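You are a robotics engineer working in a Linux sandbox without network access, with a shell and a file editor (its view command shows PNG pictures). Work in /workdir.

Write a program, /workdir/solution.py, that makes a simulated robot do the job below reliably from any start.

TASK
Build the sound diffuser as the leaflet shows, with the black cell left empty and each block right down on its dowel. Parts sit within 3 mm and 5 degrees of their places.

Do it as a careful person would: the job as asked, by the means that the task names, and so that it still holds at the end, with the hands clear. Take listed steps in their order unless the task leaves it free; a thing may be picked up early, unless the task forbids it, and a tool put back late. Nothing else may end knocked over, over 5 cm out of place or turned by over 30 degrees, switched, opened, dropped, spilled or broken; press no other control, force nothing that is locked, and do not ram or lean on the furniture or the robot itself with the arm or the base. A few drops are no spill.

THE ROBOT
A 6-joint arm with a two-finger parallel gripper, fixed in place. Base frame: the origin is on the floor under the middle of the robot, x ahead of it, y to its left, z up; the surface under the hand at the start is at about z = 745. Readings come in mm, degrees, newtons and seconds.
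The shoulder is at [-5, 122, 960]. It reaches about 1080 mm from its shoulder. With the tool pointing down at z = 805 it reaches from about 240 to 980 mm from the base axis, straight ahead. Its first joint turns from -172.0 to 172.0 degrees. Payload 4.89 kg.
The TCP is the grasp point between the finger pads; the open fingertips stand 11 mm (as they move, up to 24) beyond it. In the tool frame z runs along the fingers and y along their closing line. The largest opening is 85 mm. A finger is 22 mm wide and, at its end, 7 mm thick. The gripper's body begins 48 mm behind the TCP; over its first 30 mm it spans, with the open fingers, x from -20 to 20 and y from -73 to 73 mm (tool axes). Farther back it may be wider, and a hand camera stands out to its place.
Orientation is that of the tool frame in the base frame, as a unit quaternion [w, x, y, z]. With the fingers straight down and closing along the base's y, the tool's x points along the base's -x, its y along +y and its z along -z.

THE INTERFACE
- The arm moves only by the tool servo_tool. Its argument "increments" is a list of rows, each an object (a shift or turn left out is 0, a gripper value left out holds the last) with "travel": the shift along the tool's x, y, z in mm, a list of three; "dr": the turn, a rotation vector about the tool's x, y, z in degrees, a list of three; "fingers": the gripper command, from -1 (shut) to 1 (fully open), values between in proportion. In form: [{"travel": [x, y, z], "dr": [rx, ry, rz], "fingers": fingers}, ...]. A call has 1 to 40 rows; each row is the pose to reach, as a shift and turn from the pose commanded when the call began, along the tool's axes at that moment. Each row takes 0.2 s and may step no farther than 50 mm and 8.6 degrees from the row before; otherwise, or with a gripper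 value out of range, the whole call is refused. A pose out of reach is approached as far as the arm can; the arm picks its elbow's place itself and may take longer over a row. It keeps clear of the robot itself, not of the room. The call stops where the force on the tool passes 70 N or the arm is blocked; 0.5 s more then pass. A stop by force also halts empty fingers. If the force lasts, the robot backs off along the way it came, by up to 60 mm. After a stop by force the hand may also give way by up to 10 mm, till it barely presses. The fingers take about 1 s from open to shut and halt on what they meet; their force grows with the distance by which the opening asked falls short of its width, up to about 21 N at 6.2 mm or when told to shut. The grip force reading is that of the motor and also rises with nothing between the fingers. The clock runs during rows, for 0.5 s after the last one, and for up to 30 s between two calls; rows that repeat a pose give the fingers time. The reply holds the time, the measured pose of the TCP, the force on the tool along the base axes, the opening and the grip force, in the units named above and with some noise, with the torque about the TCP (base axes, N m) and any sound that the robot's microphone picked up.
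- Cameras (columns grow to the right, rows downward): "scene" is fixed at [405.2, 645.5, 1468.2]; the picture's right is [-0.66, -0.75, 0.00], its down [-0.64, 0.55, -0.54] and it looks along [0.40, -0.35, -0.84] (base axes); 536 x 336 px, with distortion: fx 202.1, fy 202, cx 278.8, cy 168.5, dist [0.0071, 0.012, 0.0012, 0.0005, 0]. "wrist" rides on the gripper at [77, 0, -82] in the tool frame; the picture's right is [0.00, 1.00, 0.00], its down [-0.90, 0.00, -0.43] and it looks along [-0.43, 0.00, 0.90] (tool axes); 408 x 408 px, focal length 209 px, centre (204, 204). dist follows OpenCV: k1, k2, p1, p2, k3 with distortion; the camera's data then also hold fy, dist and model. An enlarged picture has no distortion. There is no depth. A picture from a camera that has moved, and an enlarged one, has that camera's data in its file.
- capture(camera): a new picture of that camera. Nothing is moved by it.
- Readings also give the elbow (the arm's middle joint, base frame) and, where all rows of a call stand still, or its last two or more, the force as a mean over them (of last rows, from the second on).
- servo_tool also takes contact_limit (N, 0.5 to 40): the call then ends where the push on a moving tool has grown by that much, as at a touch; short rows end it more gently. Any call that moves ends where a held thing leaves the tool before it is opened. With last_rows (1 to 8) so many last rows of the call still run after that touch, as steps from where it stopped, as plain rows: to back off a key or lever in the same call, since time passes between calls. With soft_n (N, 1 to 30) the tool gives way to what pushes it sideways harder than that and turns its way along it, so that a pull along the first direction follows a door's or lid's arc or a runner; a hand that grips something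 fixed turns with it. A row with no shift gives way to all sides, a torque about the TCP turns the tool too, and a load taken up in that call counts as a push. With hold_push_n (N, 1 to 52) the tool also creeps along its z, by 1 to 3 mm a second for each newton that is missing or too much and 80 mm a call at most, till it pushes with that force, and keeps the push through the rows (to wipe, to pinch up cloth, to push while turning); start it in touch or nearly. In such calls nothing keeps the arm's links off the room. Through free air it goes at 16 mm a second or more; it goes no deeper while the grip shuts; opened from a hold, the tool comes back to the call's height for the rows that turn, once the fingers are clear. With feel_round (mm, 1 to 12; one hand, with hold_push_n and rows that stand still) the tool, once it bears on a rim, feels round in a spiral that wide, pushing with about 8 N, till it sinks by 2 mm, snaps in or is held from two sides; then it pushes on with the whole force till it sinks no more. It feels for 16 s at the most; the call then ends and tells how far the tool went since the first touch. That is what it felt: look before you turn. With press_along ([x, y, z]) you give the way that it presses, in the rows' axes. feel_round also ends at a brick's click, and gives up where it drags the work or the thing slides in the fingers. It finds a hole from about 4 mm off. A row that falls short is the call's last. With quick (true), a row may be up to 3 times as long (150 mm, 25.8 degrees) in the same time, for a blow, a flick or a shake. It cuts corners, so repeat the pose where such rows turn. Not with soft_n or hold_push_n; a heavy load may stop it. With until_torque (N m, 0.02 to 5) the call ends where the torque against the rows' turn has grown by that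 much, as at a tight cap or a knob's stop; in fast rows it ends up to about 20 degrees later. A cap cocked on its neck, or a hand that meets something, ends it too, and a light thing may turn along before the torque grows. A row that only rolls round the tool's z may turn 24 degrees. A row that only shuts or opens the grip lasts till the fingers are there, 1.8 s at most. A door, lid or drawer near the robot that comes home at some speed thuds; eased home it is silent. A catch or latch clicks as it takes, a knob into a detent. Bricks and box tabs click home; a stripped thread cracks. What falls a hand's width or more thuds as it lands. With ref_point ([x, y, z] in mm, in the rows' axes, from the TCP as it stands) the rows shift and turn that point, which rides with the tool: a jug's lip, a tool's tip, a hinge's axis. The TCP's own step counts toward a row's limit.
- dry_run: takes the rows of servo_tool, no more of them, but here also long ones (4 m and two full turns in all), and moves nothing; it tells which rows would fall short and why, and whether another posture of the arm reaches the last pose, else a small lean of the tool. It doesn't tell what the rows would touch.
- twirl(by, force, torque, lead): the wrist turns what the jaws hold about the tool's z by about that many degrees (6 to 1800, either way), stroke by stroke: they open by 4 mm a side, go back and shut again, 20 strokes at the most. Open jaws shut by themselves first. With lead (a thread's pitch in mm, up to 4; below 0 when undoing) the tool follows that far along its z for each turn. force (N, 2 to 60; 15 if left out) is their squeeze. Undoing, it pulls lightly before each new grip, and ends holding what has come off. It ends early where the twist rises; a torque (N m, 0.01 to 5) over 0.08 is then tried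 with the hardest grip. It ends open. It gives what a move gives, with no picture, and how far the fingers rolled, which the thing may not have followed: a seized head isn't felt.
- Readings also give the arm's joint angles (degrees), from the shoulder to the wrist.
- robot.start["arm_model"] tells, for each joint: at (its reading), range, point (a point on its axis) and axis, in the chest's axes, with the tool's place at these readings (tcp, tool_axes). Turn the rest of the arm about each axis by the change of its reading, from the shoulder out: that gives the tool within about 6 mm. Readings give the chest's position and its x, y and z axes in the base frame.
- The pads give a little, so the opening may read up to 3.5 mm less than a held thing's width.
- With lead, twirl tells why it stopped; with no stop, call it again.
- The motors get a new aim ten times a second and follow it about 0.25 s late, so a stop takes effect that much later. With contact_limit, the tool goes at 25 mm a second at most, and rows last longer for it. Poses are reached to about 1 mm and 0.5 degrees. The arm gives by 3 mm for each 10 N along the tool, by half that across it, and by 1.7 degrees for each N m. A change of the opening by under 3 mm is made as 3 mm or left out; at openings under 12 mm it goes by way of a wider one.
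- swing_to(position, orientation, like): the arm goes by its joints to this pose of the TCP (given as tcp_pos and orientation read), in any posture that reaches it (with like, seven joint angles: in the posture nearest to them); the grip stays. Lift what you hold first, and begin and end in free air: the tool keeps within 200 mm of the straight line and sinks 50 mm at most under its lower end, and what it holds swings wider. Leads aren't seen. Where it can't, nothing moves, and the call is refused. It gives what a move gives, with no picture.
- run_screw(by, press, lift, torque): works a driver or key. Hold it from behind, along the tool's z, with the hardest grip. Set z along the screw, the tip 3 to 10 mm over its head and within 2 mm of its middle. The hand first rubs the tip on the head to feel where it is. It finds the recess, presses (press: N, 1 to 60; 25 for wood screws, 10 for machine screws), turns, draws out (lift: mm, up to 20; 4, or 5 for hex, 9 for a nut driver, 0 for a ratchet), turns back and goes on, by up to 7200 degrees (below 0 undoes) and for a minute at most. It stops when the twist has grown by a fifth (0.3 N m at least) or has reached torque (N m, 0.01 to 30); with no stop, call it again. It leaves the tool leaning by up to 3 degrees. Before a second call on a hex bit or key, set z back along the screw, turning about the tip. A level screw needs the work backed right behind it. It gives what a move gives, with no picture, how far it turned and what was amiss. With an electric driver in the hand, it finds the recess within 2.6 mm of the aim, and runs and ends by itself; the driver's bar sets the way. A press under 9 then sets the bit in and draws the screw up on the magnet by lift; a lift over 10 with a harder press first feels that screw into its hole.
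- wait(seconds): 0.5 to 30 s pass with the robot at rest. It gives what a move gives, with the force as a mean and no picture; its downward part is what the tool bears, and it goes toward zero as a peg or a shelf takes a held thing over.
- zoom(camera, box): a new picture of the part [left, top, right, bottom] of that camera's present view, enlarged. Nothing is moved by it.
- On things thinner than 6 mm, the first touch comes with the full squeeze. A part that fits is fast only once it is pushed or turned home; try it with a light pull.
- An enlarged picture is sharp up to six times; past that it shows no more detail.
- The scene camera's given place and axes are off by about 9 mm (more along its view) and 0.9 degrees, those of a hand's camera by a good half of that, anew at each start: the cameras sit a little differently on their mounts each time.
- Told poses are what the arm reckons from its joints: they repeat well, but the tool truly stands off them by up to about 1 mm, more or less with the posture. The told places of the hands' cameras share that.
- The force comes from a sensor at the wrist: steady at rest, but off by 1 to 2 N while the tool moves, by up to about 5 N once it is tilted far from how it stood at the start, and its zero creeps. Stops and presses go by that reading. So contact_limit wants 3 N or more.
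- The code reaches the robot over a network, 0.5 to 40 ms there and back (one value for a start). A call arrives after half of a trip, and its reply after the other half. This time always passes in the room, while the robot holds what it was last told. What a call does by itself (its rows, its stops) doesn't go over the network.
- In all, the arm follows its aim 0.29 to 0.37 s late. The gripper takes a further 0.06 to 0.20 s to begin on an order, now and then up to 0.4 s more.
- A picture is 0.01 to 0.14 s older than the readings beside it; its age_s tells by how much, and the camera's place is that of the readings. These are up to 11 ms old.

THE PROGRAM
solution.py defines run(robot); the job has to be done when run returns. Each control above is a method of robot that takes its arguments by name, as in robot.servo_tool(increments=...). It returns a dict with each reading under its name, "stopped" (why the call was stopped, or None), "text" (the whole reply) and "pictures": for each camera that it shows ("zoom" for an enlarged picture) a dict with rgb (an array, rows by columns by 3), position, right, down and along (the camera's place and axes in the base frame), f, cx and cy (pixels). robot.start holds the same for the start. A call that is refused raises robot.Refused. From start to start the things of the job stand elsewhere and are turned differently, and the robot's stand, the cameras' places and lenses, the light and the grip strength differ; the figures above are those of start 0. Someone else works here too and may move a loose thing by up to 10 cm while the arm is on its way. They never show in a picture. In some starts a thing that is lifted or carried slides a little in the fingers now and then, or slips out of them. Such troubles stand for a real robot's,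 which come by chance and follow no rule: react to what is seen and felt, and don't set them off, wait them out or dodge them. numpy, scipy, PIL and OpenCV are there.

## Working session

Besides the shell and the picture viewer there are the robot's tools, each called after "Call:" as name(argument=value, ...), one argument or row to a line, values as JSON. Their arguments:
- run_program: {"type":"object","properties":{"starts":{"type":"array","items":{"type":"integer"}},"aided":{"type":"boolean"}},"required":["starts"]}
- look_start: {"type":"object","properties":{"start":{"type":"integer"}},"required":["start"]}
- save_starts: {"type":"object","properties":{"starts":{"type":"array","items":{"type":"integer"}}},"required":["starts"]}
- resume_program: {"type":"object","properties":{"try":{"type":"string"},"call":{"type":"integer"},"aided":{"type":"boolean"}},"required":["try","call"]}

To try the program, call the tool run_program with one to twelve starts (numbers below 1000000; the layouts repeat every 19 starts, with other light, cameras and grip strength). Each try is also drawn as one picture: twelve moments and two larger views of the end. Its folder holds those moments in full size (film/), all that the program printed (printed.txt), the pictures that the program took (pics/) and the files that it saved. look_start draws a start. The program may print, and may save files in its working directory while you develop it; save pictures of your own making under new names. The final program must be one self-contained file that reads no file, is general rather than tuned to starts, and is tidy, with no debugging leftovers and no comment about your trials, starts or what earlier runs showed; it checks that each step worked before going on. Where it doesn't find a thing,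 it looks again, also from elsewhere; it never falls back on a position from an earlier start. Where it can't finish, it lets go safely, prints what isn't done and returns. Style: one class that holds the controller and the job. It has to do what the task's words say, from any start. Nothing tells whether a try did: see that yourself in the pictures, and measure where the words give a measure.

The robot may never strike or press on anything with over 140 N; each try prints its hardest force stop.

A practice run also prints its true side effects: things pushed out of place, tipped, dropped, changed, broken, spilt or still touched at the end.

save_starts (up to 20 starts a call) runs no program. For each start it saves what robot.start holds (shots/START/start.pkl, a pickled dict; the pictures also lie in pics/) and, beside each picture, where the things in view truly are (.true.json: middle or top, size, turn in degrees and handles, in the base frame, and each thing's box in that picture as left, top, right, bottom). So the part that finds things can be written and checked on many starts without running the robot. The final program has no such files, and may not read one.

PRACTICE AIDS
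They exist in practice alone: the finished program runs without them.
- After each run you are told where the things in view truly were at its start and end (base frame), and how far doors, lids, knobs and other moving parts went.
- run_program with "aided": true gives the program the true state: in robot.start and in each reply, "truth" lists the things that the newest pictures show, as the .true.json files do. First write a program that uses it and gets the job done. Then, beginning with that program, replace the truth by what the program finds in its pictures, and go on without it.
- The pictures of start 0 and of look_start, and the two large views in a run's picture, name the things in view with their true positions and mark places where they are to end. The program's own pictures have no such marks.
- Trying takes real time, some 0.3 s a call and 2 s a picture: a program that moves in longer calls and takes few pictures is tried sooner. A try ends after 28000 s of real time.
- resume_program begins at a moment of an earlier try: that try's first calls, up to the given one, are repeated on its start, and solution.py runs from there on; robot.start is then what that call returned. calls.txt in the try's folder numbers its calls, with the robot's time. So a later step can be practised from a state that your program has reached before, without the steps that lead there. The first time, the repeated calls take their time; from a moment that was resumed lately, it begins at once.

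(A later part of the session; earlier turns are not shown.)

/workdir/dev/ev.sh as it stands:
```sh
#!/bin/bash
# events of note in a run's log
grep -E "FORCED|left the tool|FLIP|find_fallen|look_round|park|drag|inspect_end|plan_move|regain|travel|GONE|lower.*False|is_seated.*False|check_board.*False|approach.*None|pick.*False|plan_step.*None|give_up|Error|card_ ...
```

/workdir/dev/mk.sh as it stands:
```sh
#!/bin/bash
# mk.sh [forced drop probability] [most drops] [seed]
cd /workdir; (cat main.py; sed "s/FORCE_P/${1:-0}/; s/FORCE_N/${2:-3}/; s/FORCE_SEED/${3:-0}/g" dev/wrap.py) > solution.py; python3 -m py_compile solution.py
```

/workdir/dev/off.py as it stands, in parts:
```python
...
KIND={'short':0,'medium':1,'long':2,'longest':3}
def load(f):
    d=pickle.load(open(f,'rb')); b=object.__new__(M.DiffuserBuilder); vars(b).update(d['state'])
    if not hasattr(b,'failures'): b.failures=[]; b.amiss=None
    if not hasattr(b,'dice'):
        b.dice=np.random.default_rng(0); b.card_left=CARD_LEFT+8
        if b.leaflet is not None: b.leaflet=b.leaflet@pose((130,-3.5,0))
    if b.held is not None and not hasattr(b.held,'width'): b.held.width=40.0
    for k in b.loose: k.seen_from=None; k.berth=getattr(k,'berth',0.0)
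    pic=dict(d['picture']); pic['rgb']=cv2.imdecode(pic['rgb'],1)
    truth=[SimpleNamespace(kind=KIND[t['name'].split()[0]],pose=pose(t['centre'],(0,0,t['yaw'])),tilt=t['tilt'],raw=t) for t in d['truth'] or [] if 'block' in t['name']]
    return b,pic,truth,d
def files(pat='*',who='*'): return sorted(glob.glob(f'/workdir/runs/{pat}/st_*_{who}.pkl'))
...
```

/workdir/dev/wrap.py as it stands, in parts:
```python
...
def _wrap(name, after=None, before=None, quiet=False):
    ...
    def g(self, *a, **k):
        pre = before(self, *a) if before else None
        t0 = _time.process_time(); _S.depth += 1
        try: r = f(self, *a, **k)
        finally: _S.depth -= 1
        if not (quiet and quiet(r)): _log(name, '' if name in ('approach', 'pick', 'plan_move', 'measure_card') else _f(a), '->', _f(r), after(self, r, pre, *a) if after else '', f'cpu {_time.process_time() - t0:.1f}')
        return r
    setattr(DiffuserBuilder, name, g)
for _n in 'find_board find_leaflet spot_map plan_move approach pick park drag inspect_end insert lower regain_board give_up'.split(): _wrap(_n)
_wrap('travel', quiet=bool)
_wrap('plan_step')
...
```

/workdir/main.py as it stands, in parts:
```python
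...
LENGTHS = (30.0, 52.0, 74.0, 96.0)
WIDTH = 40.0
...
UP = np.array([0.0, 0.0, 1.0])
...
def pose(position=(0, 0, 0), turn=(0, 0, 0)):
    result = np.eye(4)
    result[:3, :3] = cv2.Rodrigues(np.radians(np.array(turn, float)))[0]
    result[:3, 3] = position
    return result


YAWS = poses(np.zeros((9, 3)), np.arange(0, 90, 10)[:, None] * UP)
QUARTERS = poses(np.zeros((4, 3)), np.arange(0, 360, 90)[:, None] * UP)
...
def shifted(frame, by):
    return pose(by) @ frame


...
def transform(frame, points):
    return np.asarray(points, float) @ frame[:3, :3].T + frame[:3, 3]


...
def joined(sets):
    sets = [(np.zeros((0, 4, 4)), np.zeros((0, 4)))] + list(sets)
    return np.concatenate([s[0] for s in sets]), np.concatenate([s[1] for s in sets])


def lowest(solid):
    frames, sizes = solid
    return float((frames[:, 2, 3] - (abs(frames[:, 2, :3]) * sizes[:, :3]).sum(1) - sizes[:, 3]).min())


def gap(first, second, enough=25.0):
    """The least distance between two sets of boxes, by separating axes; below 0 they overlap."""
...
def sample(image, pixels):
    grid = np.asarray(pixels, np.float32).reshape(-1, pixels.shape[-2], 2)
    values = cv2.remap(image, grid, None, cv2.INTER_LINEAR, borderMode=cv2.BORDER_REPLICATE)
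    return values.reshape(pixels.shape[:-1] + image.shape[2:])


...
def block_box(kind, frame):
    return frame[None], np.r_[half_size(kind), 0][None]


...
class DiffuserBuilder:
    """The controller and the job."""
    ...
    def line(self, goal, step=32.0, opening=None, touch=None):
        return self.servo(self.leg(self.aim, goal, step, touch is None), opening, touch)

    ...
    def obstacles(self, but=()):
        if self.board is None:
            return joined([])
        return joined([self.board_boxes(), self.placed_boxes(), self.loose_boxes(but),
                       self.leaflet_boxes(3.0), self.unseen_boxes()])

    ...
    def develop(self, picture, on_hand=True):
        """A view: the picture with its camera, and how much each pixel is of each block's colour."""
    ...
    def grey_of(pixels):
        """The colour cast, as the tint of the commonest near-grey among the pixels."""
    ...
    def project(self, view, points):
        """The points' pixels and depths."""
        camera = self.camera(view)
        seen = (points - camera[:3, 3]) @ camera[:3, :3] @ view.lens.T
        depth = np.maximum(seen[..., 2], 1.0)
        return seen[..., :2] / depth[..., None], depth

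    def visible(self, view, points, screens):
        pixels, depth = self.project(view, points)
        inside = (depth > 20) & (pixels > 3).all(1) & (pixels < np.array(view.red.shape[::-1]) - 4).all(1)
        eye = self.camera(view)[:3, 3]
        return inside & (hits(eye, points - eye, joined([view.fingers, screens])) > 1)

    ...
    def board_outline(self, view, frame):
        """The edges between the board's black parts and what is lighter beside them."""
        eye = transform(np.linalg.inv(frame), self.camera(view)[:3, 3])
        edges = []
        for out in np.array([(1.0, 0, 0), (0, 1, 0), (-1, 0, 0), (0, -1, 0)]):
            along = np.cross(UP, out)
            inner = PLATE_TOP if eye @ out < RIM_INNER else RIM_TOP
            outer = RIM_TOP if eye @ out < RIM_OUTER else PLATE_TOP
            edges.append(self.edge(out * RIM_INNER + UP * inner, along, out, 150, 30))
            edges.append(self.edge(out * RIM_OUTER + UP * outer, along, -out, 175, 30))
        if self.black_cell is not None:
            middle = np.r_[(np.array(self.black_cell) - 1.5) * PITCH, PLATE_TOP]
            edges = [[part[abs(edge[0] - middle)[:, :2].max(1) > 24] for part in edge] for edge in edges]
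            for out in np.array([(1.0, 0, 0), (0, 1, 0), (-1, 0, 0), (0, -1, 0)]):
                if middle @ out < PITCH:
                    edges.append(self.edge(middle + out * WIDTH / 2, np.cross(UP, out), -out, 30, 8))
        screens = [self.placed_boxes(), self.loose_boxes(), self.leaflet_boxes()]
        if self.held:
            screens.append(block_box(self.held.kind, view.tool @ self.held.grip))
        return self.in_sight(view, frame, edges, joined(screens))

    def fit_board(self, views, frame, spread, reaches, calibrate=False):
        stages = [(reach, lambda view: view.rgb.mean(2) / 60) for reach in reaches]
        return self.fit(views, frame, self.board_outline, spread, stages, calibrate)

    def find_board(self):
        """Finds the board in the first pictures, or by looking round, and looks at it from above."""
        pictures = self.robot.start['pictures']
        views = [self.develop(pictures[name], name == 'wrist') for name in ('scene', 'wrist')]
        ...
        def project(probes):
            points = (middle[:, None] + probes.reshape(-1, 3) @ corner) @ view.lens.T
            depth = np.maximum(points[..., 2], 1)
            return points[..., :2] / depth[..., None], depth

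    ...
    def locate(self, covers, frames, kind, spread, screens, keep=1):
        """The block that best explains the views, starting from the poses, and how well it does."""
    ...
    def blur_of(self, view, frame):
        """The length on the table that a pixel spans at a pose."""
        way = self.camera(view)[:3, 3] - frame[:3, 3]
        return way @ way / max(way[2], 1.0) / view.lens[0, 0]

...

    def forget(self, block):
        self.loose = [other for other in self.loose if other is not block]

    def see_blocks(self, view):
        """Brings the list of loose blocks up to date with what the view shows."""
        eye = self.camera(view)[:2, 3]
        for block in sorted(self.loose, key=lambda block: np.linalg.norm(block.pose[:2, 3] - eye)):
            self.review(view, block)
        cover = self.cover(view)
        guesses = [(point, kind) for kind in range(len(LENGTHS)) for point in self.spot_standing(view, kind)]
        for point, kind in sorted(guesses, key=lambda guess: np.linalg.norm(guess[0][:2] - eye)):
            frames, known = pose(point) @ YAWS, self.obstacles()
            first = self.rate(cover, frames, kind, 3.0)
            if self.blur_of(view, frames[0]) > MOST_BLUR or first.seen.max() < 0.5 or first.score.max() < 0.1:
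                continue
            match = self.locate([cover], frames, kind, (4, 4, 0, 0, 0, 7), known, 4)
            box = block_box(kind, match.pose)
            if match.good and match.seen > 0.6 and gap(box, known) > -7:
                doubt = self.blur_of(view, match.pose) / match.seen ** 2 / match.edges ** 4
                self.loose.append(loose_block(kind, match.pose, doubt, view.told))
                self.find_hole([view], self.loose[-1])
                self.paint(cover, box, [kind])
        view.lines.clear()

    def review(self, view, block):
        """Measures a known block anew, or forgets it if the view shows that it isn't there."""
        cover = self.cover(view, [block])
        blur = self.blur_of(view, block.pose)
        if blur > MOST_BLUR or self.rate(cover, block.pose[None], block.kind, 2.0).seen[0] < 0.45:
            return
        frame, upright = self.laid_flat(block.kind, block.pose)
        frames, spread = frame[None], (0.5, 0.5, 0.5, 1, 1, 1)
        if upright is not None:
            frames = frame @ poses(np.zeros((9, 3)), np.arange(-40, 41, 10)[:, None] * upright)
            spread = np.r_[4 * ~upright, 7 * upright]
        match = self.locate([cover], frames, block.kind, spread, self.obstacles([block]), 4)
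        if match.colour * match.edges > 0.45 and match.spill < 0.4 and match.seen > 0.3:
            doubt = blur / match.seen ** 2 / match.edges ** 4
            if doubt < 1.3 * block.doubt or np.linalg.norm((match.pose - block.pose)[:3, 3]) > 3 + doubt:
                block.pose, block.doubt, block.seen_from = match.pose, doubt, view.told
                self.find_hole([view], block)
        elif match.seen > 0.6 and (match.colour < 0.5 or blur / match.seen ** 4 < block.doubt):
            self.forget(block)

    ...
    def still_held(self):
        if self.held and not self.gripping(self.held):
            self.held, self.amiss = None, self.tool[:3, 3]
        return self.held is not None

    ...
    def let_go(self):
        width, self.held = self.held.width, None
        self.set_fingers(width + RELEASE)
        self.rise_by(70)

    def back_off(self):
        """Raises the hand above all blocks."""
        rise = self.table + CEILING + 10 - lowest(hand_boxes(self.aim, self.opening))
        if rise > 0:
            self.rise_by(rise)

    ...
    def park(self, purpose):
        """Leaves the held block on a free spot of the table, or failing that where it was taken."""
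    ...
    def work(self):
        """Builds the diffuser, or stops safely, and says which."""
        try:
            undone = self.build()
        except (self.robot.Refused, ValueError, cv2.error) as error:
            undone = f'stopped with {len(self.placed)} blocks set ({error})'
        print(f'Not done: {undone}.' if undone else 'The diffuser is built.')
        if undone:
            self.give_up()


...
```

```bash
cd /workdir; python3 - <<'E'
s=open('main.py').read()
def rep(old,new,n=1):
    global s
    assert s.count(old)==n,(old,s.count(old))
    s=s.replace(old,new)
rep('''    def forget(self, block):
''','''    def seems_lying(self, cover, kind, match, screens):
        """Whether a block on its side explains the view better than the match, which has it standing."""
        if abs(match.pose[2, 2]) < 0.99 or lowest(block_box(kind, match.pose)) > self.table + 3:
            return False
        middle = pose(np.r_[match.pose[:2, 3], self.table + WIDTH / 2])
        frames = middle @ np.concatenate([YAWS, QUARTERS[1] @ YAWS]) @ pose(turn=(0, 90, 0))
        return self.locate([cover], frames, kind, (0, 4, 4, 7, 0, 0), screens, 4).score > match.score + 0.1

    def forget(self, block):
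''')
rep('''            if match.good and match.seen > 0.6 and gap(box, known) > -7:
''','''            if (match.good and match.seen > 0.6 and gap(box, known) > -7
                    and not self.seems_lying(cover, kind, match, known)):
''')
rep('''        frames, spread = frame[None], (0.5, 0.5, 0.5, 1, 1, 1)
''','''        frames, spread, screens = frame[None], (0.5, 0.5, 0.5, 1, 1, 1), self.obstacles([block])
''')
rep('''        match = self.locate([cover], frames, block.kind, spread, self.obstacles([block]), 4)
        if match.colour * match.edges > 0.45 and match.spill < 0.4 and match.seen > 0.3:
''','''        match = self.locate([cover], frames, block.kind, spread, screens, 4)
        if match.seen > 0.6 and blur < 2.5 and self.seems_lying(cover, block.kind, match, screens):
            self.forget(block)
        elif match.colour * match.edges > 0.45 and match.spill < 0.4 and match.seen > 0.3:
''')
rep('''            if self.held:
                self.park(grasp.purpose)

    def give_up(self):
        """Puts down whatever is in the hand and takes the hand away."""
        if self.still_held():
            self.line(shifted(self.aim, UP * (self.table - self.aim[2, 3])), 5, touch=5.0)
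            self.let_go()
        self.back_off()
''','''            if self.held:
                self.park(grasp.purpose)
            self.put_down()

    def put_down(self):
        """Lowers whatever is still in the hand until it rests, and lets go; it has to be looked for anew."""
        if self.still_held():
            self.line(shifted(self.aim, UP * (self.table - self.aim[2, 3])), 5, touch=5.0)
            self.let_go()
            self.amiss = self.tool[:3, 3]
''')
rep('''            if self.held:
                break
''','')
rep('''            self.give_up()
''','''            self.put_down()
            self.back_off()
''')
open('main.py','w').write(s)
E
cd dev; sed -i "s/regain_board give_up'.split()/regain_board'.split()/; s/^_wrap('travel', quiet=bool)/&\n_wrap('seems_lying', quiet=lambda r: not r)/" wrap.py; sed -i 's/give_up/seems_lying/' ev.sh
sed -i "s/'' if name in ('approach', /'' if name in ('seems_lying', 'approach', /" wrap.py
cat > lie2.py <<'E'
"""lie2.py: does seems_lying ever reject a block that truly stands?"""
from off import *
from multiprocessing import Pool
def one(f):
    b,pic,truth,d=load(f)
    if b.leaflet is None or not truth: return []
    out=[]; orig=b.seems_lying
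    def sl(cover,kind,match,screens):
        r=orig(cover,kind,match,screens)
        t=min(truth,key=lambda t:np.linalg.norm((t.pose-match.pose)[:2,3]))
        if t.kind==kind and np.linalg.norm((t.pose-match.pose)[:2,3])<15 and abs(match.pose[2,2])>.99: out.append((kind,'stands' if t.tilt<3 or t.tilt>177 else 'lies',bool(r),f))
        return r
    b.seems_lying=sl; b.see_blocks(b.develop(pic)); return out
if __name__=='__main__':
    fs=[f for w in ('approach','survey','look_round') for f in files('0*',w)]
    fs=[f for i,f in enumerate(fs) if i%6==0 or '028_start114' in f]; print(len(fs))
    R=sum(Pool(2).map(one,fs,8),[]); print(sorted(Counter(r[:3] for r in R).items()))
    for r in R:
        if (r[1]=='stands')==r[2]: print(r)
E
time OMP_NUM_THREADS=1 timeout 570 python3 lie2.py
```

```text
556multiprocessing.pool.RemoteTraceback: 
"""
Traceback (most recent call last):
  File "/workdir/dev/lie2.py", line 13, in one
    b.seems_lying=sl; b.see_blocks(b.develop(pic)); return out
                      ~~~~~~~~~~~~^^^^^^^^^^^^^^^^
  File "/workdir/main.py", line 1195, in see_blocks
    self.review(view, block)
    ~~~~~~~~~~~^^^^^^^^^^^^^
  File "/workdir/main.py", line 1229, in review
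    if doubt < 1.3 * block.doubt or np.linalg.norm((match.pose - block.pose)[:3, 3]) > 3 + doubt:
                     ^^^^^^^^^^^
AttributeError: 'types.SimpleNamespace' object has no attribute 'doubt'
"""

The above exception was the direct cause of the following exception:

Traceback (most recent call last):
  File "/workdir/dev/lie2.py", line 17, in <module>
    R=sum(Pool(2).map(one,fs,8),[]); print(sorted(Counter(r[:3] for r in R).items()))
          ~~~~~~~~~~~^^^^^^^^^^
AttributeError: 'types.SimpleNamespace' object has no attribute 'doubt'

real	2m0.279s
user	3m56.601s
sys	0m1.415s
```

```bash
cd /workdir/dev; sed -i "s/k.berth=getattr(k,'berth',0.0)/k.berth=getattr(k,'berth',0.0); k.doubt=getattr(k,'doubt',5.0)/" off.py; time OMP_NUM_THREADS=1 timeout 570 python3 lie2.py 2>&1 | tail -30
```

```text
556
[((0, 'lies', True), 11), ((0, 'stands', False), 314), ((0, 'stands', True), 2), ((1, 'lies', False), 1), ((1, 'lies', True), 1), ((1, 'stands', False), 312), ((1, 'stands', True), 1), ((2, 'stands', False), 401), ((3, 'stands', False), 338)]
(1, 'lies', False, '/workdir/runs/020_start130/st_148_approach.pkl')
(1, 'stands', True, '/workdir/runs/010_start12/st_038_survey.pkl')
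(0, 'stands', True, '/workdir/runs/010_start6/st_033_survey.pkl')
(0, 'stands', True, '/workdir/runs/010_start6/st_033_survey.pkl')
real	2m0.554s
user	3m57.294s
sys	0m1.246s
```

```bash
cd /workdir/dev; cp ../main.py main_v5.py; ./mk.sh 0.35 4 200
```

```text
(no output)
```

Call:
run_program(
  starts=[114,17,108,5],
  aided=true,
)

```text
start 114: the program ran to its end; ended at 751 s after 367 calls; force stops 0; side effects: none; picture: runs/029_start114/film.png
truly, at the start (base frame, mm): diffuser board middle [808.0, 323.0, 759.0], turned -98.0 degrees; short diffuser block middle [628.0, 333.0, 760.0], turned -103.0 degrees; short diffuser block middle [683.0, 143.0, 760.0], turned -95.0 degrees; medium diffuser block middle [732.0, 471.0, 771.0], turned -85.0 degrees; short diffuser block middle [779.0, 154.0, 760.0], turned -96.0 degrees; long diffuser block middle [885.0, 474.0, 782.0], turned -86.0 degrees; short diffuser block middle [869.0, 163.0, 760.0], turned -155.0 degrees; long diffuser block middle [612.0, 527.0, 782.0], turned -71.0 degrees; medium diffuser block middle [658.0, 77.0, 771.0], turned 25.0 degrees; medium diffuser block middle [728.0, 576.0, 771.0], turned -88.0 degrees; longest diffuser block middle [759.0, 40.0, 793.0], turned -125.0 degrees; medium diffuser block middle [857.0, 549.0, 771.0], turned -71.0 degrees; longest diffuser block middle [912.0, 76.0, 793.0], turned -104.0 degrees; long diffuser block middle [584.0, 619.0, 782.0], turned -32.0 degrees; long diffuser block middle [781.0, -42.0, 782.0], turned -84.0 degrees; longest diffuser block middle [753.0, 676.0, 793.0], turned -131.0 degrees
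truly, at the end (base frame, mm): diffuser board middle [809.0, 323.0, 759.0], turned -97.0 degrees; short diffuser block middle [750.0, 351.0, 775.0], turned 172.0 degrees; short diffuser block middle [791.0, 346.0, 775.0], turned -98.0 degrees; medium diffuser block middle [821.0, 260.0, 786.0], turned -8.0 degrees; short diffuser block middle [868.0, 294.0, 775.0], turned -97.0 degrees; long diffuser block middle [796.0, 386.0, 797.0], turned -98.0 degrees; short diffuser block middle [878.0, 376.0, 775.0], turned 82.0 degrees; long diffuser block middle [873.0, 335.0, 797.0], turned -98.0 degrees; medium diffuser block middle [827.0, 300.0, 786.0], turned -8.0 degrees; medium diffuser block middle [862.0, 253.0, 786.0], turned -7.0 degrees; longest diffuser block middle [832.0, 340.0, 808.0], turned -8.0 degrees; medium diffuser block middle [746.0, 310.0, 786.0], turned -8.0 degrees; longest diffuser block middle [786.0, 305.0, 808.0], turned 172.0 degrees; long diffuser block middle [781.0, 265.0, 797.0], turned -98.0 degrees; long diffuser block middle [740.0, 270.0, 797.0], turned -97.0 degrees; longest diffuser block middle [838.0, 381.0, 808.0], turned -98.0 degrees
The diffuser is built.

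start 17: the program ran to its end; ended at 821 s after 391 calls; force stops 0; side effects: none; picture: runs/029_start17/film.png
truly, at the start (base frame, mm): diffuser board middle [716.0, 275.0, 759.0], turned -102.0 degrees; short diffuser block middle [523.0, 364.0, 760.0], turned 97.0 degrees; short diffuser block middle [532.0, 148.0, 760.0], turned 103.0 degrees; medium diffuser block middle [711.0, 437.0, 771.0], turned -91.0 degrees; short diffuser block middle [672.0, 120.0, 760.0], turned -70.0 degrees; long diffuser block middle [785.0, 434.0, 782.0], turned -84.0 degrees; short diffuser block middle [740.0, 91.0, 760.0], turned -115.0 degrees; long diffuser block middle [578.0, 452.0, 782.0], turned -90.0 degrees; medium diffuser block middle [561.0, -23.0, 771.0], turned 64.0 degrees; medium diffuser block middle [654.0, 526.0, 771.0], turned -120.0 degrees; longest diffuser block middle [712.0, 13.0, 793.0], turned -67.0 degrees; medium diffuser block middle [785.0, 502.0, 771.0], turned -90.0 degrees; longest diffuser block middle [809.0, 47.0, 793.0], turned -93.0 degrees; long diffuser block middle [506.0, 526.0, 782.0], turned -89.0 degrees; long diffuser block middle [693.0, -104.0, 782.0], turned 95.0 degrees; longest diffuser block middle [762.0, 607.0, 793.0], turned 19.0 degrees
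truly, at the end (base frame, mm): diffuser board middle [717.0, 275.0, 759.0], turned -102.0 degrees; short diffuser block middle [773.0, 242.0, 775.0], turned 78.0 degrees; short diffuser block middle [700.0, 299.0, 775.0], turned 78.0 degrees; medium diffuser block middle [764.0, 202.0, 786.0], turned -12.0 degrees; short diffuser block middle [661.0, 307.0, 775.0], turned -102.0 degrees; long diffuser block middle [684.0, 219.0, 797.0], turned -12.0 degrees; short diffuser block middle [790.0, 323.0, 775.0], turned -102.0 degrees; long diffuser block middle [781.0, 282.0, 797.0], turned 168.0 degrees; medium diffuser block middle [733.0, 251.0, 786.0], turned 78.0 degrees; medium diffuser block middle [652.0, 267.0, 786.0], turned -12.0 degrees; longest diffuser block middle [741.0, 291.0, 808.0], turned -12.0 degrees; medium diffuser block middle [724.0, 210.0, 786.0], turned -12.0 degrees; longest diffuser block middle [692.0, 259.0, 808.0], turned -102.0 degrees; long diffuser block middle [709.0, 339.0, 797.0], turned -12.0 degrees; long diffuser block middle [644.0, 227.0, 797.0], turned 78.0 degrees; longest diffuser block middle [750.0, 331.0, 808.0], turned -102.0 degrees
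The diffuser is built.

start 108: the program ran to its end; ended at 877 s after 409 calls; force stops 0; side effects: none; picture: runs/029_start108/film.png
truly, at the start (base frame, mm): diffuser board middle [670.0, 283.0, 759.0], turned -85.0 degrees; short diffuser block middle [501.0, 272.0, 760.0], turned -56.0 degrees; short diffuser block middle [502.0, 163.0, 760.0], turned -104.0 degrees; medium diffuser block middle [650.0, 423.0, 771.0], turned -92.0 degrees; short diffuser block middle [624.0, 132.0, 760.0], turned -93.0 degrees; long diffuser block middle [730.0, 432.0, 782.0], turned -105.0 degrees; short diffuser block middle [720.0, 104.0, 760.0], turned -95.0 degrees; long diffuser block middle [490.0, 474.0, 782.0], turned -77.0 degrees; medium diffuser block middle [629.0, -51.0, 771.0], turned -156.0 degrees; medium diffuser block middle [635.0, 512.0, 771.0], turned 102.0 degrees; longest diffuser block middle [639.0, 50.0, 793.0], turned 127.0 degrees; medium diffuser block middle [725.0, 511.0, 771.0], turned 175.0 degrees; longest diffuser block middle [735.0, -1.0, 793.0], turned -85.0 degrees; long diffuser block middle [452.0, 585.0, 782.0], turned -10.0 degrees; long diffuser block middle [444.0, 23.0, 782.0], turned 12.0 degrees; longest diffuser block middle [700.0, 575.0, 793.0], turned 172.0 degrees
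truly, at the end (base frame, mm): diffuser board middle [670.0, 282.0, 759.0], turned -85.0 degrees; short diffuser block middle [726.0, 348.0, 775.0], turned -175.0 degrees; short diffuser block middle [607.0, 298.0, 775.0], turned 5.0 degrees; medium diffuser block middle [736.0, 226.0, 786.0], turned -175.0 degrees; short diffuser block middle [648.0, 300.0, 775.0], turned -175.0 degrees; long diffuser block middle [729.0, 308.0, 797.0], turned -85.0 degrees; short diffuser block middle [733.0, 267.0, 775.0], turned -83.0 degrees; long diffuser block middle [655.0, 220.0, 797.0], turned -175.0 degrees; medium diffuser block middle [696.0, 223.0, 786.0], turned -85.0 degrees; medium diffuser block middle [610.0, 256.0, 786.0], turned 95.0 degrees; longest diffuser block middle [685.0, 345.0, 808.0], turned -175.0 degrees; medium diffuser block middle [692.0, 263.0, 786.0], turned 95.0 degrees; longest diffuser block middle [652.0, 260.0, 808.0], turned 5.0 degrees; long diffuser block middle [644.0, 341.0, 797.0], turned 5.0 degrees; long diffuser block middle [614.0, 215.0, 797.0], turned 95.0 degrees; longest diffuser block middle [689.0, 305.0, 808.0], turned 95.0 degrees
The diffuser is built.

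start 5: the program ran to its end; ended at 848 s after 388 calls; force stops 0; side effects: none; picture: runs/029_start5/film.png
truly, at the start (base frame, mm): diffuser board middle [758.0, -118.0, 759.0], turned -166.0 degrees; short diffuser block middle [860.0, -274.0, 760.0], turned 66.0 degrees; short diffuser block middle [845.0, 61.0, 760.0], turned 102.0 degrees; medium diffuser block middle [703.0, -279.0, 771.0], turned 75.0 degrees; short diffuser block middle [717.0, 56.0, 760.0], turned 90.0 degrees; long diffuser block middle [635.0, -271.0, 782.0], turned 91.0 degrees; short diffuser block middle [634.0, 54.0, 760.0], turned 91.0 degrees; long diffuser block middle [848.0, -353.0, 782.0], turned 119.0 degrees; medium diffuser block middle [1005.0, 85.0, 771.0], turned 6.0 degrees; medium diffuser block middle [771.0, -313.0, 771.0], turned 91.0 degrees; longest diffuser block middle [755.0, 120.0, 793.0], turned 72.0 degrees; medium diffuser block middle [700.0, -376.0, 771.0], turned 90.0 degrees; longest diffuser block middle [666.0, 151.0, 793.0], turned -55.0 degrees; long diffuser block middle [891.0, -441.0, 782.0], turned 120.0 degrees; long diffuser block middle [738.0, 205.0, 782.0], turned -138.0 degrees; longest diffuser block middle [596.0, -375.0, 793.0], turned -78.0 degrees
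truly, at the end (base frame, mm): diffuser board middle [757.0, -118.0, 759.0], turned -167.0 degrees; short diffuser block middle [751.0, -183.0, 775.0], turned 103.0 degrees; short diffuser block middle [831.0, -164.0, 775.0], turned 13.0 degrees; medium diffuser block middle [723.0, -64.0, 786.0], turned 14.0 degrees; short diffuser block middle [763.0, -54.0, 775.0], turned 104.0 degrees; long diffuser block middle [683.0, -73.0, 797.0], turned 103.0 degrees; short diffuser block middle [773.0, -93.0, 775.0], turned 103.0 degrees; long diffuser block middle [693.0, -113.0, 797.0], turned -167.0 degrees; medium diffuser block middle [742.0, -143.0, 786.0], turned 104.0 degrees; medium diffuser block middle [712.0, -193.0, 786.0], turned 13.0 degrees; longest diffuser block middle [782.0, -134.0, 808.0], turned 104.0 degrees; medium diffuser block middle [702.0, -152.0, 786.0], turned -167.0 degrees; longest diffuser block middle [822.0, -124.0, 808.0], turned 13.0 degrees; long diffuser block middle [812.0, -84.0, 797.0], turned 104.0 degrees; long diffuser block middle [791.0, -173.0, 797.0], turned -166.0 degrees; longest diffuser block middle [732.0, -103.0, 808.0], turned -167.0 degrees
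The diffuser is built.
```

```bash
cd /workdir/dev; OMP_NUM_THREADS=1 python3 chk.py ../runs/028_start{315006,111,8} ../runs/029_* 2>&1 | cut -c1-200; for r in 114 17 108 5; do echo == $r forced $(grep -c FORCED ../runs/029_start$r/log.txt) natural $(grep -c "left the tool" ../runs/029_start$r/log.txt); ./ev.sh ../runs/029_start$r 170 | grep -E "None last|False|drag|seems|plan_step" | grep -v "travel\|pick"; done
```

```text
028_start315006 right cells 15 of 15 worst xy 1.1 z 0.0 yaw 1 quarter 2
028_start111 right cells 15 of 15 worst xy 1.1 z 0.0 yaw 1 quarter 2
028_start8 right cells 15 of 15 worst xy 1.1 z 0.0 yaw 1 quarter 2
029_start108 right cells 15 of 15 worst xy 1.1 z 0.0 yaw 2 quarter 2
029_start114 right cells 15 of 15 worst xy 1.6 z 0.0 yaw 1 quarter 2
029_start17 right cells 15 of 15 worst xy 1.3 z 0.0 yaw 0 quarter 2
029_start5 right cells 15 of 15 worst xy 1.7 z 0.0 yaw 1 quarter 2
== 114 forced 4 natural 0
[ 58 107.6] seems_lying -> True 
[ 79 154.1] seems_lying -> True 
== 17 forced 4 natural 0
[ 38 67.3] seems_lying -> True 
== 108 forced 4 natural 0
== 5 forced 4 natural 0
[201 426.7] seems_lying -> True 
[288 633.4] is_seated ((0,3)) -> False true long d=[ 0.93 -0.7 0.09] dyaw=0.2 tilt=0 [seen 1.00 col 1.00 edg 0.88 spill 0.00] off [ 1.55 -0.07 -2.33 0. 0. 0.54] 
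```

Call:
save_starts(
  starts=[5001,5002,5003,5004,5005,5006,5007,5008,5009,5010,5011,5012,5013,5014,5015,5016,5017,5018,5019,5020],
)

```text
shots/5001: start.pkl, pics/000_scene.true.json, pics/000_wrist.true.json
shots/5002: start.pkl, pics/000_scene.true.json, pics/000_wrist.true.json
shots/5003: start.pkl, pics/000_scene.true.json, pics/000_wrist.true.json
shots/5004: start.pkl, pics/000_scene.true.json, pics/000_wrist.true.json
shots/5005: start.pkl, pics/000_scene.true.json, pics/000_wrist.true.json
shots/5006: start.pkl, pics/000_scene.true.json, pics/000_wrist.true.json
shots/5007: start.pkl, pics/000_scene.true.json, pics/000_wrist.true.json
shots/5008: start.pkl, pics/000_scene.true.json, pics/000_wrist.true.json
shots/5009: start.pkl, pics/000_scene.true.json, pics/000_wrist.true.json
shots/5010: start.pkl, pics/000_scene.true.json, pics/000_wrist.true.json
shots/5011: start.pkl, pics/000_scene.true.json, pics/000_wrist.true.json
shots/5012: start.pkl, pics/000_scene.true.json, pics/000_wrist.true.json
shots/5013: start.pkl, pics/000_scene.true.json, pics/000_wrist.true.json
shots/5014: start.pkl, pics/000_scene.true.json, pics/000_wrist.true.json
shots/5015: start.pkl, pics/000_scene.true.json, pics/000_wrist.true.json
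shots/5016: start.pkl, pics/000_scene.true.json, pics/000_wrist.true.json
shots/5017: start.pkl, pics/000_scene.true.json, pics/000_wrist.true.json
shots/5018: start.pkl, pics/000_scene.true.json, pics/000_wrist.true.json
shots/5019: start.pkl, pics/000_scene.true.json, pics/000_wrist.true.json
shots/5020: start.pkl, pics/000_scene.true.json, pics/000_wrist.true.json
```

Call:
save_starts(
  starts=[5021,5022,5023,5024,5025,5026,5027,5028,5029,5030,5031,5032,5033,5034,5035,5036,5037,5038,5039,5040],
)

```text
shots/5021: start.pkl, pics/000_scene.true.json, pics/000_wrist.true.json
shots/5022: start.pkl, pics/000_scene.true.json, pics/000_wrist.true.json
shots/5023: start.pkl, pics/000_scene.true.json, pics/000_wrist.true.json
shots/5024: start.pkl, pics/000_scene.true.json, pics/000_wrist.true.json
shots/5025: start.pkl, pics/000_scene.true.json, pics/000_wrist.true.json
shots/5026: start.pkl, pics/000_scene.true.json, pics/000_wrist.true.json
shots/5027: start.pkl, pics/000_scene.true.json, pics/000_wrist.true.json
shots/5028: start.pkl, pics/000_scene.true.json, pics/000_wrist.true.json
shots/5029: start.pkl, pics/000_scene.true.json, pics/000_wrist.true.json
shots/5030: start.pkl, pics/000_scene.true.json, pics/000_wrist.true.json
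shots/5031: start.pkl, pics/000_scene.true.json, pics/000_wrist.true.json
shots/5032: start.pkl, pics/000_scene.true.json, pics/000_wrist.true.json
shots/5033: start.pkl, pics/000_scene.true.json, pics/000_wrist.true.json
shots/5034: start.pkl, pics/000_scene.true.json, pics/000_wrist.true.json
shots/5035: start.pkl, pics/000_scene.true.json, pics/000_wrist.true.json
shots/5036: start.pkl, pics/000_scene.true.json, pics/000_wrist.true.json
shots/5037: start.pkl, pics/000_scene.true.json, pics/000_wrist.true.json
shots/5038: start.pkl, pics/000_scene.true.json, pics/000_wrist.true.json
shots/5039: start.pkl, pics/000_scene.true.json, pics/000_wrist.true.json
shots/5040: start.pkl, pics/000_scene.true.json, pics/000_wrist.true.json
```

Call:
save_starts(
  starts=[5041,5042,5043,5044,5045,5046,5047,5048,5049,5050,5051,5052,5053,5054,5055,5056,5057,5058,5059,5060],
)

```text
shots/5041: start.pkl, pics/000_scene.true.json, pics/000_wrist.true.json
shots/5042: start.pkl, pics/000_scene.true.json, pics/000_wrist.true.json
shots/5043: start.pkl, pics/000_scene.true.json, pics/000_wrist.true.json
shots/5044: start.pkl, pics/000_scene.true.json, pics/000_wrist.true.json
shots/5045: start.pkl, pics/000_scene.true.json, pics/000_wrist.true.json
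shots/5046: start.pkl, pics/000_scene.true.json, pics/000_wrist.true.json
shots/5047: start.pkl, pics/000_scene.true.json, pics/000_wrist.true.json
shots/5048: start.pkl, pics/000_scene.true.json, pics/000_wrist.true.json
shots/5049: start.pkl, pics/000_scene.true.json, pics/000_wrist.true.json
shots/5050: start.pkl, pics/000_scene.true.json, pics/000_wrist.true.json
shots/5051: start.pkl, pics/000_scene.true.json, pics/000_wrist.true.json
shots/5052: start.pkl, pics/000_scene.true.json, pics/000_wrist.true.json
shots/5053: start.pkl, pics/000_scene.true.json, pics/000_wrist.true.json
shots/5054: start.pkl, pics/000_scene.true.json, pics/000_wrist.true.json
shots/5055: start.pkl, pics/000_scene.true.json, pics/000_wrist.true.json
shots/5056: start.pkl, pics/000_scene.true.json, pics/000_wrist.true.json
shots/5057: start.pkl, pics/000_scene.true.json, pics/000_wrist.true.json
shots/5058: start.pkl, pics/000_scene.true.json, pics/000_wrist.true.json
shots/5059: start.pkl, pics/000_scene.true.json, pics/000_wrist.true.json
shots/5060: start.pkl, pics/000_scene.true.json, pics/000_wrist.true.json
```

Call:
save_starts(
  starts=[5061,5062,5063,5064,5065,5066,5067,5068,5069,5070,5071,5072,5073,5074,5075,5076,5077,5078,5079,5080],
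)

```text
shots/5061: start.pkl, pics/000_scene.true.json, pics/000_wrist.true.json
shots/5062: start.pkl, pics/000_scene.true.json, pics/000_wrist.true.json
shots/5063: start.pkl, pics/000_scene.true.json, pics/000_wrist.true.json
shots/5064: start.pkl, pics/000_scene.true.json, pics/000_wrist.true.json
shots/5065: start.pkl, pics/000_scene.true.json, pics/000_wrist.true.json
shots/5066: start.pkl, pics/000_scene.true.json, pics/000_wrist.true.json
shots/5067: start.pkl, pics/000_scene.true.json, pics/000_wrist.true.json
shots/5068: start.pkl, pics/000_scene.true.json, pics/000_wrist.true.json
start 5069: the simulator could not run this start; take another
shots/5070: start.pkl, pics/000_scene.true.json, pics/000_wrist.true.json
shots/5071: start.pkl, pics/000_scene.true.json, pics/000_wrist.true.json
shots/5072: start.pkl, pics/000_scene.true.json, pics/000_wrist.true.json
shots/5073: start.pkl, pics/000_scene.true.json, pics/000_wrist.true.json
shots/5074: start.pkl, pics/000_scene.true.json, pics/000_wrist.true.json
shots/5075: start.pkl, pics/000_scene.true.json, pics/000_wrist.true.json
shots/5076: start.pkl, pics/000_scene.true.json, pics/000_wrist.true.json
shots/5077: start.pkl, pics/000_scene.true.json, pics/000_wrist.true.json
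shots/5078: start.pkl, pics/000_scene.true.json, pics/000_wrist.true.json
shots/5079: start.pkl, pics/000_scene.true.json, pics/000_wrist.true.json
shots/5080: start.pkl, pics/000_scene.true.json, pics/000_wrist.true.json
```

Call:
save_starts(
  starts=[5081,5082,5083,5084,5085,5086,5087,5088,5089,5090,5091,5092,5093,5094,5095,5096,5097,5098,5099,5100],
)

```text
shots/5081: start.pkl, pics/000_scene.true.json, pics/000_wrist.true.json
shots/5082: start.pkl, pics/000_scene.true.json, pics/000_wrist.true.json
shots/5083: start.pkl, pics/000_scene.true.json, pics/000_wrist.true.json
shots/5084: start.pkl, pics/000_scene.true.json, pics/000_wrist.true.json
shots/5085: start.pkl, pics/000_scene.true.json, pics/000_wrist.true.json
shots/5086: start.pkl, pics/000_scene.true.json, pics/000_wrist.true.json
shots/5087: start.pkl, pics/000_scene.true.json, pics/000_wrist.true.json
shots/5088: start.pkl, pics/000_scene.true.json, pics/000_wrist.true.json
shots/5089: start.pkl, pics/000_scene.true.json, pics/000_wrist.true.json
shots/5090: start.pkl, pics/000_scene.true.json, pics/000_wrist.true.json
shots/5091: start.pkl, pics/000_scene.true.json, pics/000_wrist.true.json
shots/5092: start.pkl, pics/000_scene.true.json, pics/000_wrist.true.json
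shots/5093: start.pkl, pics/000_scene.true.json, pics/000_wrist.true.json
shots/5094: start.pkl, pics/000_scene.true.json, pics/000_wrist.true.json
shots/5095: start.pkl, pics/000_scene.true.json, pics/000_wrist.true.json
shots/5096: start.pkl, pics/000_scene.true.json, pics/000_wrist.true.json
shots/5097: start.pkl, pics/000_scene.true.json, pics/000_wrist.true.json
shots/5098: start.pkl, pics/000_scene.true.json, pics/000_wrist.true.json
shots/5099: start.pkl, pics/000_scene.true.json, pics/000_wrist.true.json
shots/5100: start.pkl, pics/000_scene.true.json, pics/000_wrist.true.json
```

```bash
cd /workdir/dev; cat > ext.py <<'E'
"""ext.py: light and camera figures of the saved starts, and the extremes"""
from off import *
import os
rows=[]
for s in sorted(int(x) for x in os.listdir('/workdir/shots')):
    d=pickle.load(open(f'/workdir/shots/{s}/start.pkl','rb')); p=d['pictures']['wrist']; rgb=np.float32(p['rgb'])
    b=M.DiffuserBuilder(SimpleNamespace(start=d)); v=b.develop(p)
    sm=cv2.GaussianBlur(rgb,(0,0),.9); t=b.grey_of(sm[::3,::3]); g=rgb.mean(2)
    grey=(v.neutral>.5)&(v.light>np.log(70)); level=np.exp(np.median(v.light[grey]))
    noise=1.48*np.median(abs(g-cv2.blur(g,(5,5)))[grey])
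    m=lambda a:np.hypot(cv2.Sobel(a,-1,1,0),cv2.Sobel(a,-1,0,1))
    sharp=np.percentile(m(g),99.5)/np.percentile(m(cv2.GaussianBlur(g,(0,0),2)),99.5)
    T=json.load(open(f'/workdir/shots/{s}/pics/000_wrist.true.json'))['things']
    B=[(KIND[x['name'].split()[0]],pose(x['centre'],(0,0,x['yaw']))) for x in T if 'diffuser block' in x['name']]
    col=[]
    for i,(k,fr) in enumerate(B):
        pts=transform(fr,[(x,y,LENGTHS[k]/2) for x in(-6,0,6) for y in(-6,0,6)])
        o=joined(block_box(*q) for j,q in enumerate(B) if j!=i)
        if b.visible(v,pts,o).all() and b.blur_of(v,fr)<3.2: col.append((float(sample(np.float32(v.colours[k]),b.project(v,pts)[0]).mean()),k))
    rows.append((s,level,t[0]-t[1],t[1]-t[2],noise,sharp,(sm[...,1]>.95*np.percentile(sm[...,1],99.8)).mean(),np.mean([c[0] for c in col]) if col else 1,len(col)))
R=np.array(rows); print(len(R))
for i,n in enumerate('level red yellow noise sharp burnt colour'.split(),1):
    o=R[np.argsort(R[:,i])]; f=lambda q:' '.join('%d:%.2f'%(r[0],r[i]) for r in q)
    print(n,'| low',f(o[:4]),'| median %.2f'%np.median(R[:,i]),'| high',f(o[-4:]))
E
OMP_NUM_THREADS=1 python3 ext.py
```

```text
118
level | low 5074:99.80 5090:109.37 5028:110.75 5096:111.36 | median 145.64 | high 5054:186.11 5038:193.76 5059:194.96 5091:200.26
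red | low 5059:-0.04 5028:-0.04 5080:-0.04 5002:-0.04 | median 0.01 | high 5089:0.07 5040:0.08 6:0.08 5003:0.09
yellow | low 5099:-0.05 5055:-0.03 3:-0.03 5010:-0.03 | median 0.05 | high 4:0.12 5003:0.12 5051:0.13 5013:0.13
noise | low 5042:0.77 5068:0.89 5064:0.95 5072:0.95 | median 1.56 | high 5087:2.51 5019:2.53 5038:2.55 5076:2.57
sharp | low 5030:1.63 5073:1.80 5056:1.81 5071:1.81 | median 2.45 | high 5084:3.19 5074:3.26 5012:3.38 5051:3.44
burnt | low 15:0.00 5031:0.00 5008:0.00 0:0.00 | median 0.01 | high 5088:0.06 5050:0.07 5022:0.09 5059:0.10
colour | low 5089:0.63 5093:0.89 5038:0.89 5039:0.90 | median 1.00 | high 5095:1.00 5097:1.00 5099:1.00 5100:1.00
```

```bash
cd /workdir/dev; ./mk.sh
```

```text
(no output)
```

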